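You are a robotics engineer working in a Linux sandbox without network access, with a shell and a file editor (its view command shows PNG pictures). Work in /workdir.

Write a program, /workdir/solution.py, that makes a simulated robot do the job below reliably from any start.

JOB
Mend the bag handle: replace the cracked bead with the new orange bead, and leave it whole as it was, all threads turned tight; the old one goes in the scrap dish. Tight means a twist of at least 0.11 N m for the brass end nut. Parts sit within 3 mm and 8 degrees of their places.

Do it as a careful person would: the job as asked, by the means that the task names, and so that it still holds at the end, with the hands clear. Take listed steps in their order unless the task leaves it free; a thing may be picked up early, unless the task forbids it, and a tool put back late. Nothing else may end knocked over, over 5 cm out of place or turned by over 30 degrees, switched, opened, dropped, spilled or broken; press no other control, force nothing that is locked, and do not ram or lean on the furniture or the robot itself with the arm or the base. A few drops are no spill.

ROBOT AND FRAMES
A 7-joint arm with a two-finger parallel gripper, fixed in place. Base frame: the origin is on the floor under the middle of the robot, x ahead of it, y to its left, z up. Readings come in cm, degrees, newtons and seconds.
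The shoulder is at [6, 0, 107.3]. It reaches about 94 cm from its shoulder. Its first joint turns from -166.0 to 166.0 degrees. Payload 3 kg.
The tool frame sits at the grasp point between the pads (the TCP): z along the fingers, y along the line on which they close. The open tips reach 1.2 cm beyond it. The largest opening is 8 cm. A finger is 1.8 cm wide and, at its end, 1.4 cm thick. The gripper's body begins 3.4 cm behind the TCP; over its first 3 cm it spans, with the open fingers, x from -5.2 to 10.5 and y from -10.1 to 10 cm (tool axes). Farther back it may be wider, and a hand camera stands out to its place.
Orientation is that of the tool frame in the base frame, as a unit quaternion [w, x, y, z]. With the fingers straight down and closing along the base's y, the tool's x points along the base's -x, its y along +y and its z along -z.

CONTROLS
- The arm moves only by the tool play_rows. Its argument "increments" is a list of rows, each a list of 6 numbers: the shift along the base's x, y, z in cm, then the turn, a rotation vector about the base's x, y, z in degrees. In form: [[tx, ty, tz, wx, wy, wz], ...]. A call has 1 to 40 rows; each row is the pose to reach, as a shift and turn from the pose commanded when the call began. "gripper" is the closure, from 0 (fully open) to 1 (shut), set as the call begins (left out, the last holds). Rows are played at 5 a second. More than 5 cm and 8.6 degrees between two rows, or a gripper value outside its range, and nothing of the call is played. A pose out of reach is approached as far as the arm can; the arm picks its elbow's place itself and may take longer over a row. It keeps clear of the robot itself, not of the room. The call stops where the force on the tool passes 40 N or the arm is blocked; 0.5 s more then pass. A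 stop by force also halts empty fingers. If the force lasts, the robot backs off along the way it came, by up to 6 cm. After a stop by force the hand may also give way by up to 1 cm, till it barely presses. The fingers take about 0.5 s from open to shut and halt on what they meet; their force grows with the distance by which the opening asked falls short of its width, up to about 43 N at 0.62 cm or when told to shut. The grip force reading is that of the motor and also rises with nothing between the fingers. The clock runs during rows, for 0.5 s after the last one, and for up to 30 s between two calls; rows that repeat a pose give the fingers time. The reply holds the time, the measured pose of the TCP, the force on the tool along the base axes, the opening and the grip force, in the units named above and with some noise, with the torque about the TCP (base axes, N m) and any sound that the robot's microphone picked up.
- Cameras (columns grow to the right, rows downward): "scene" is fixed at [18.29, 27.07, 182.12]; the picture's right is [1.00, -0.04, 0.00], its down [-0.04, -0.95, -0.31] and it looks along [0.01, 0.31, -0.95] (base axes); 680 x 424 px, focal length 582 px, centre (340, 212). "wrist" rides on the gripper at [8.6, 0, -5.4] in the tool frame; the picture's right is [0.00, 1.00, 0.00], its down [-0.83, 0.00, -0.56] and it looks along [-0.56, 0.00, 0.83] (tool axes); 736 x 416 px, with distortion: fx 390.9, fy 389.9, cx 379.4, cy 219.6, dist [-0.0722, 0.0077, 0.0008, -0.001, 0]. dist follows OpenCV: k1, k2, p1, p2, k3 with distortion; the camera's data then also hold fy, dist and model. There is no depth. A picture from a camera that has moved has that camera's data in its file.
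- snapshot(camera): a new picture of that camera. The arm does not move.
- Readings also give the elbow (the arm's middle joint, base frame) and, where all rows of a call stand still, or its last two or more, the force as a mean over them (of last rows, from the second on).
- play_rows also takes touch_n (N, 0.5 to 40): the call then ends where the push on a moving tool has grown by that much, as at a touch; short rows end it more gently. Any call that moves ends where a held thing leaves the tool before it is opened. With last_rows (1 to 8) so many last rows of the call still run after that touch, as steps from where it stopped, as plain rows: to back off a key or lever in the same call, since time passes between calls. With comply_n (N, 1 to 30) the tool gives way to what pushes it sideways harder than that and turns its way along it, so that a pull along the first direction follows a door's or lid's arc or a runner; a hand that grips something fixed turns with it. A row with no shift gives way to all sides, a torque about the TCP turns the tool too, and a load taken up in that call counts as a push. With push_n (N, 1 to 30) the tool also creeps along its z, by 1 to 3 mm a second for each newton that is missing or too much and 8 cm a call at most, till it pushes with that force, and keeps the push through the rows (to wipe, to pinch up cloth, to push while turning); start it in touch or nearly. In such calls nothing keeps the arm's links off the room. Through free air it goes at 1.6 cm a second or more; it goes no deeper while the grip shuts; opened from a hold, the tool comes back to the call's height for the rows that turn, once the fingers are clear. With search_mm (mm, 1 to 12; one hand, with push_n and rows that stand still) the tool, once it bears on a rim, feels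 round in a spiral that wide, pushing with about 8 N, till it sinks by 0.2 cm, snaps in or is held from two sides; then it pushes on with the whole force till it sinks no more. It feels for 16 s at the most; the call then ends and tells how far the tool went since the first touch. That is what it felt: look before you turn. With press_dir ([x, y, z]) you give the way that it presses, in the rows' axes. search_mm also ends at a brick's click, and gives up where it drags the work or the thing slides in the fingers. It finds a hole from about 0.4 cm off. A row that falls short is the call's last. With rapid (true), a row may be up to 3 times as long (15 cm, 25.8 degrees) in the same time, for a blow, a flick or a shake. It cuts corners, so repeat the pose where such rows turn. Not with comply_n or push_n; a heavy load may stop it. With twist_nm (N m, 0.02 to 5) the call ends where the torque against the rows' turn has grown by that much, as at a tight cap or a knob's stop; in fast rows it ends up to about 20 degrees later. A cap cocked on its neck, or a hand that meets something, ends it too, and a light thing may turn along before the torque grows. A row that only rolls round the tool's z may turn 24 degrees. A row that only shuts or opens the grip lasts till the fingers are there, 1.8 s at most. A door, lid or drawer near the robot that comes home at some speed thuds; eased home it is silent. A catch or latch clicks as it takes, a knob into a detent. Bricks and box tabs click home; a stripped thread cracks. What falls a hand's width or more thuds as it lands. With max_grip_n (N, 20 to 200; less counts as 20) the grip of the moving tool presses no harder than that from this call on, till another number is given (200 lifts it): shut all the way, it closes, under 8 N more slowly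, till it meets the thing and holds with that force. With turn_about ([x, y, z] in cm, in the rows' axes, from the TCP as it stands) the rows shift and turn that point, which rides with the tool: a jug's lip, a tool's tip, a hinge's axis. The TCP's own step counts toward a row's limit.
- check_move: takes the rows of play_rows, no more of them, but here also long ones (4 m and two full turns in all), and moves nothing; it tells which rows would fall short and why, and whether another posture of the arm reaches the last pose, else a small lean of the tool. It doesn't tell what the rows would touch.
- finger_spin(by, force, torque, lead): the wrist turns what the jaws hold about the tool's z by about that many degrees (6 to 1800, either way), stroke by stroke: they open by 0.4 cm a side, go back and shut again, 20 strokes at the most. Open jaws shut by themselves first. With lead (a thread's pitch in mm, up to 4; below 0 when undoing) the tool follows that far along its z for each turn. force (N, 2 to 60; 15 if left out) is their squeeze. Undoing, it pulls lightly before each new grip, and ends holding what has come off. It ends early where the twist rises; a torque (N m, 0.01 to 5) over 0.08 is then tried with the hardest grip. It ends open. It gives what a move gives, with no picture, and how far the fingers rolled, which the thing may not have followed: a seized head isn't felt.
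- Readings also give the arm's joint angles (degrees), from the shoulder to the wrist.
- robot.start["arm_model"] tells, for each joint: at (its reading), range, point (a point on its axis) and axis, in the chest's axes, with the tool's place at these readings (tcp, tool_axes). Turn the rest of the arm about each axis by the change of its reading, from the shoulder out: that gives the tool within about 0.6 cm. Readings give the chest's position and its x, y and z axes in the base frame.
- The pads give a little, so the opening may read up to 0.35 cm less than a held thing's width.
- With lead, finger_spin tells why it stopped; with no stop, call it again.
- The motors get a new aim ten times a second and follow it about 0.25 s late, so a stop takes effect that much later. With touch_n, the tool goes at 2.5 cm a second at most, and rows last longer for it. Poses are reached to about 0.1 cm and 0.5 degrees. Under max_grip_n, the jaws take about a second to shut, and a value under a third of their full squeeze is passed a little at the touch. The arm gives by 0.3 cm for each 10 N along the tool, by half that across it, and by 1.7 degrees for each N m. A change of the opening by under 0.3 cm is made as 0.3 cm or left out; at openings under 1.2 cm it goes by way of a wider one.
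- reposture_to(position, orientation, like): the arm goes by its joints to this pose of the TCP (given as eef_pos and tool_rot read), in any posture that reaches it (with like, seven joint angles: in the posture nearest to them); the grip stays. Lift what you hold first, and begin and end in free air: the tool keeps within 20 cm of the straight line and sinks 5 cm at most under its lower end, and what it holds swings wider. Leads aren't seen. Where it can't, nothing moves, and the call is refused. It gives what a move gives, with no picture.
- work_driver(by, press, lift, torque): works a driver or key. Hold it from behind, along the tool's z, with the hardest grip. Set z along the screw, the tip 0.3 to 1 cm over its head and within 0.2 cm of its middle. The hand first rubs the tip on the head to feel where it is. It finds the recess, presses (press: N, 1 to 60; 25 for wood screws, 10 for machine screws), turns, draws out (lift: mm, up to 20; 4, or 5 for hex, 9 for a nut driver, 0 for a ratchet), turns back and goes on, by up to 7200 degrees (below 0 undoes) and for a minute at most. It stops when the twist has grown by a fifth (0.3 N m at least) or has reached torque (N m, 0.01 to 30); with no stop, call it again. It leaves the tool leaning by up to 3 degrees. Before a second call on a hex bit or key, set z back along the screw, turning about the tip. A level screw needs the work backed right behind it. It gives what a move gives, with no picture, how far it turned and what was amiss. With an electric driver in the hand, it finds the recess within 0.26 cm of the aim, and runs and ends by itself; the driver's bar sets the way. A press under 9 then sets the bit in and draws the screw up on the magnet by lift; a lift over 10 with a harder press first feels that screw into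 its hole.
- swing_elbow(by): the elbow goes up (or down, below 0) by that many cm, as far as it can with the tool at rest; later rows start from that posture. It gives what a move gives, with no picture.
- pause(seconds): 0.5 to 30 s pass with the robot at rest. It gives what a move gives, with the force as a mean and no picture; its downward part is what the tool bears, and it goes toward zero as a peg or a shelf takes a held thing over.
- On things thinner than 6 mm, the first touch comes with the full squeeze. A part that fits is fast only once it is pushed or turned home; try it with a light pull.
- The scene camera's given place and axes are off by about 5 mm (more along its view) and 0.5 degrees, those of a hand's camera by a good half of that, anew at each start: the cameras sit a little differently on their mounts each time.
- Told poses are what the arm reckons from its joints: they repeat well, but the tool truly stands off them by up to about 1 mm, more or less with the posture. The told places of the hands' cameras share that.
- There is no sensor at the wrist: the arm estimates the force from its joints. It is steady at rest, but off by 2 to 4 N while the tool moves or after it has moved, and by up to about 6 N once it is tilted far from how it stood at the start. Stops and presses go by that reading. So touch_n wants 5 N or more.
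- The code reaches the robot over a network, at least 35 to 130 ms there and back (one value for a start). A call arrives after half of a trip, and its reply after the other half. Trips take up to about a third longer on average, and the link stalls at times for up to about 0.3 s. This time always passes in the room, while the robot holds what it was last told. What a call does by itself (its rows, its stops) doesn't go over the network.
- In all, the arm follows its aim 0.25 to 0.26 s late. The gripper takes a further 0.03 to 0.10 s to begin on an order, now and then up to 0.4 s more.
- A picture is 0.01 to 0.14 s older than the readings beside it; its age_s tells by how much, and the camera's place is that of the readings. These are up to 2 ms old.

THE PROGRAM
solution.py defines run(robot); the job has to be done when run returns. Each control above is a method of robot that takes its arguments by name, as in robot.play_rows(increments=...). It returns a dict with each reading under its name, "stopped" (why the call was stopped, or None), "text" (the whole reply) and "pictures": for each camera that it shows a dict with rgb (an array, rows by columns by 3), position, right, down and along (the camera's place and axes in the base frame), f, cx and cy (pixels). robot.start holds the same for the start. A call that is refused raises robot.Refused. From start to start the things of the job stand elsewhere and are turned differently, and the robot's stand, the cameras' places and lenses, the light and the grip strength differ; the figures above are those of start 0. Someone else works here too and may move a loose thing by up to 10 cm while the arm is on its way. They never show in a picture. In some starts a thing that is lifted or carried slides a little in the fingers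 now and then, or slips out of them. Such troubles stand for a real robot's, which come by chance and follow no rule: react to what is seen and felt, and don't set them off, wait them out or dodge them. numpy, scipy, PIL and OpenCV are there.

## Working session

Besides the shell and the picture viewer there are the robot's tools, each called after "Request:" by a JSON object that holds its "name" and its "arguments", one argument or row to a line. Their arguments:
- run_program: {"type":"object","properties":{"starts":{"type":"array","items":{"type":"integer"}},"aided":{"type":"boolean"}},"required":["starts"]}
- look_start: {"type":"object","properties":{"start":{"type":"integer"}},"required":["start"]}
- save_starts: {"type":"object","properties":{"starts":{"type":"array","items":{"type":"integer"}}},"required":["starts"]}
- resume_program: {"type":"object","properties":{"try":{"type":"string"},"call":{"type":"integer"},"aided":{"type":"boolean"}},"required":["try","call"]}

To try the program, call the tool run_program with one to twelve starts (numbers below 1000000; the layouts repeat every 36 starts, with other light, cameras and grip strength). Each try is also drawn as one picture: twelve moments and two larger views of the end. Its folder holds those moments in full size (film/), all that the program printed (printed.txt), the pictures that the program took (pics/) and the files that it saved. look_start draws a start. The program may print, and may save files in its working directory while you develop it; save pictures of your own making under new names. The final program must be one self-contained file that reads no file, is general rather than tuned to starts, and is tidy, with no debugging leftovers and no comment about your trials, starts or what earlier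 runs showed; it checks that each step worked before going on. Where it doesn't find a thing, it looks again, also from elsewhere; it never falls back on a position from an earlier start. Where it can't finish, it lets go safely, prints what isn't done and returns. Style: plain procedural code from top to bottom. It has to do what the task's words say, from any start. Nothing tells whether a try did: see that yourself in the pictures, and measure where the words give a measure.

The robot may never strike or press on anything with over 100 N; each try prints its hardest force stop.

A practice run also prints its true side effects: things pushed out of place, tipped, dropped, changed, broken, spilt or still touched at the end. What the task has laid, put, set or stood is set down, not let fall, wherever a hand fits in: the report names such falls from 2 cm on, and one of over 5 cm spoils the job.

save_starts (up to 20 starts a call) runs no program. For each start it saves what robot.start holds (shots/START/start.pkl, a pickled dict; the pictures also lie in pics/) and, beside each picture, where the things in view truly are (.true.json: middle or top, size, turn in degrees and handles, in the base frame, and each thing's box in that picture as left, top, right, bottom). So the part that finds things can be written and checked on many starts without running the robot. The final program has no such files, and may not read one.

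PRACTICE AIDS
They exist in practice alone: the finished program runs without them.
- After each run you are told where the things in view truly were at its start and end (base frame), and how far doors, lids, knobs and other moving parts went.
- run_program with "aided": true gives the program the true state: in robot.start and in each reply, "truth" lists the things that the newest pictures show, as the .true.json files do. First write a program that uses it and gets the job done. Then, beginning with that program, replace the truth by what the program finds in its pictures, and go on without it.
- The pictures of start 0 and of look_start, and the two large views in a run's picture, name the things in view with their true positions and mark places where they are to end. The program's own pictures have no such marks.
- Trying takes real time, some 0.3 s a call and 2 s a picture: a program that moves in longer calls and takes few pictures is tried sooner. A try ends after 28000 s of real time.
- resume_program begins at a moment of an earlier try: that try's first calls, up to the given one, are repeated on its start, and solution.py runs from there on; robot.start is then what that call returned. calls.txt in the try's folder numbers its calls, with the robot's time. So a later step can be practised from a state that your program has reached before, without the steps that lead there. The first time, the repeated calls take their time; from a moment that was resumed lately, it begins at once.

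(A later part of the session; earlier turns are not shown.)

```bash
cd /workdir && cmp solution.py dev/clean_e.py && echo same && wc -l solution.py && python -m py_compile solution.py && grep -n -i -E "open\(|imwrite|truth|pickle|debug|\.save|np\.load" solution.py | head; sed -n 1,60p solution.py
```

```text
same
1373 solution.py
"""Mend the bag handle: swap its cracked bead for the new orange one.

The nut and the two beads over the cracked one are parked in the tray, the cracked
bead is laid in the scrap dish, and the handle is built up again with the new bead.
Things are found by their colours and measured by fitting their outlines to pictures.

Lengths are in cm and angles in degrees, in the robot's base frame. Two dicts go
through the job: `hand` holds the robot, its last readings and the part that it
grips; `site` holds where things were last seen.
"""
from contextlib import suppress

import cv2
import numpy as np
from scipy.optimize import least_squares
from scipy.spatial.transform import Rotation

UP = np.array([0.0, 0.0, 1.0])
STILL = [0.0] * 6                        # a row that moves nothing
SHOULDER = np.array([6.0, 0.0, 107.3])

# The workplace and the parts.
TABLE_Z = 74.0
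FLOOR_Z = TABLE_Z + 0.5                  # inside the tray and the dish
BOXES = {"tray": {"size": (18.0, 13.0), "top": TABLE_Z + 1.1, "colour": "grey"},
         "dish": {"size": (11.0, 9.0), "top": TABLE_Z + 2.6, "colour": "red"}}
BEAD_R, BEAD_H, FACE_R, HOLE_R = 1.28, 2.2, 0.895, 0.263
NUT_R, NUT_H = 1.04, 1.4                 # the nut's round body
EYE_R, EYE_H, EYE_T = 0.79, 1.9, 0.37    # and the flat eye on top of it
STACK = ["cream", "green", "cracked", "green", "cream"]
STACK_Z = TABLE_Z + 4.3 + BEAD_H * np.arange(5)
NUT_Z = STACK_Z[-1] + (BEAD_H + NUT_H) / 2
ROD_TOP = STACK_Z[-1] + 2.0
PERCH_Z = ROD_TOP - 1.1 + BEAD_H / 2     # a bead that has caught on the rod's shoulder
PITCH_MM, THREAD_TURNS = 0.8, 6
TIGHTENING_TURN = 28                     # what the nut takes beyond those turns to come tight
TIGHT_NM = (0.18, 0.15, 0.13)            # tried in turn till the grip holds; 0.11 is asked

# How the hand works.
CARRY_Z = ROD_TOP + 3.5                  # a held part clears the bare rod
SEARCH_Z = TABLE_Z + 31                  # the hand clears the leaflet
NEAR_REACH = 47                          # nearer in a leaning hand crowds the robot's body
TURNING_REACH = 73                       # farther out the arm is too straight to turn the hand
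LEAN = 45                                # lets the rod pass the palm and shows the bead's hole
SQUEEZE = 0.75                           # empty fingers shut further would catch the rod
LEAN_RANGE = (-25, 48)                   # beyond it the hand would meet the table

# Colours as (log red/green, log green/blue) less the table's: middle, spread.
COLOURS = {
    "wood": ((0.0, 0.0), (0.08, 0.13)),
    "grey": ((-0.21, -0.34), (0.09, 0.11)),
    "red": ((0.65, -0.22), (0.28, 0.22)),
    "green": ((-0.75, -0.2), (0.36, 0.25)),
    "cream": ((-0.16, -0.16), (0.1, 0.12)),
    "orange": ((0.32, 0.9), (0.25, 0.45)),
    "cracked": ((0.18, 0.3), (0.17, 0.28)),
    "nut": ((0.03, 0.6), (0.17, 0.42)),
}
```

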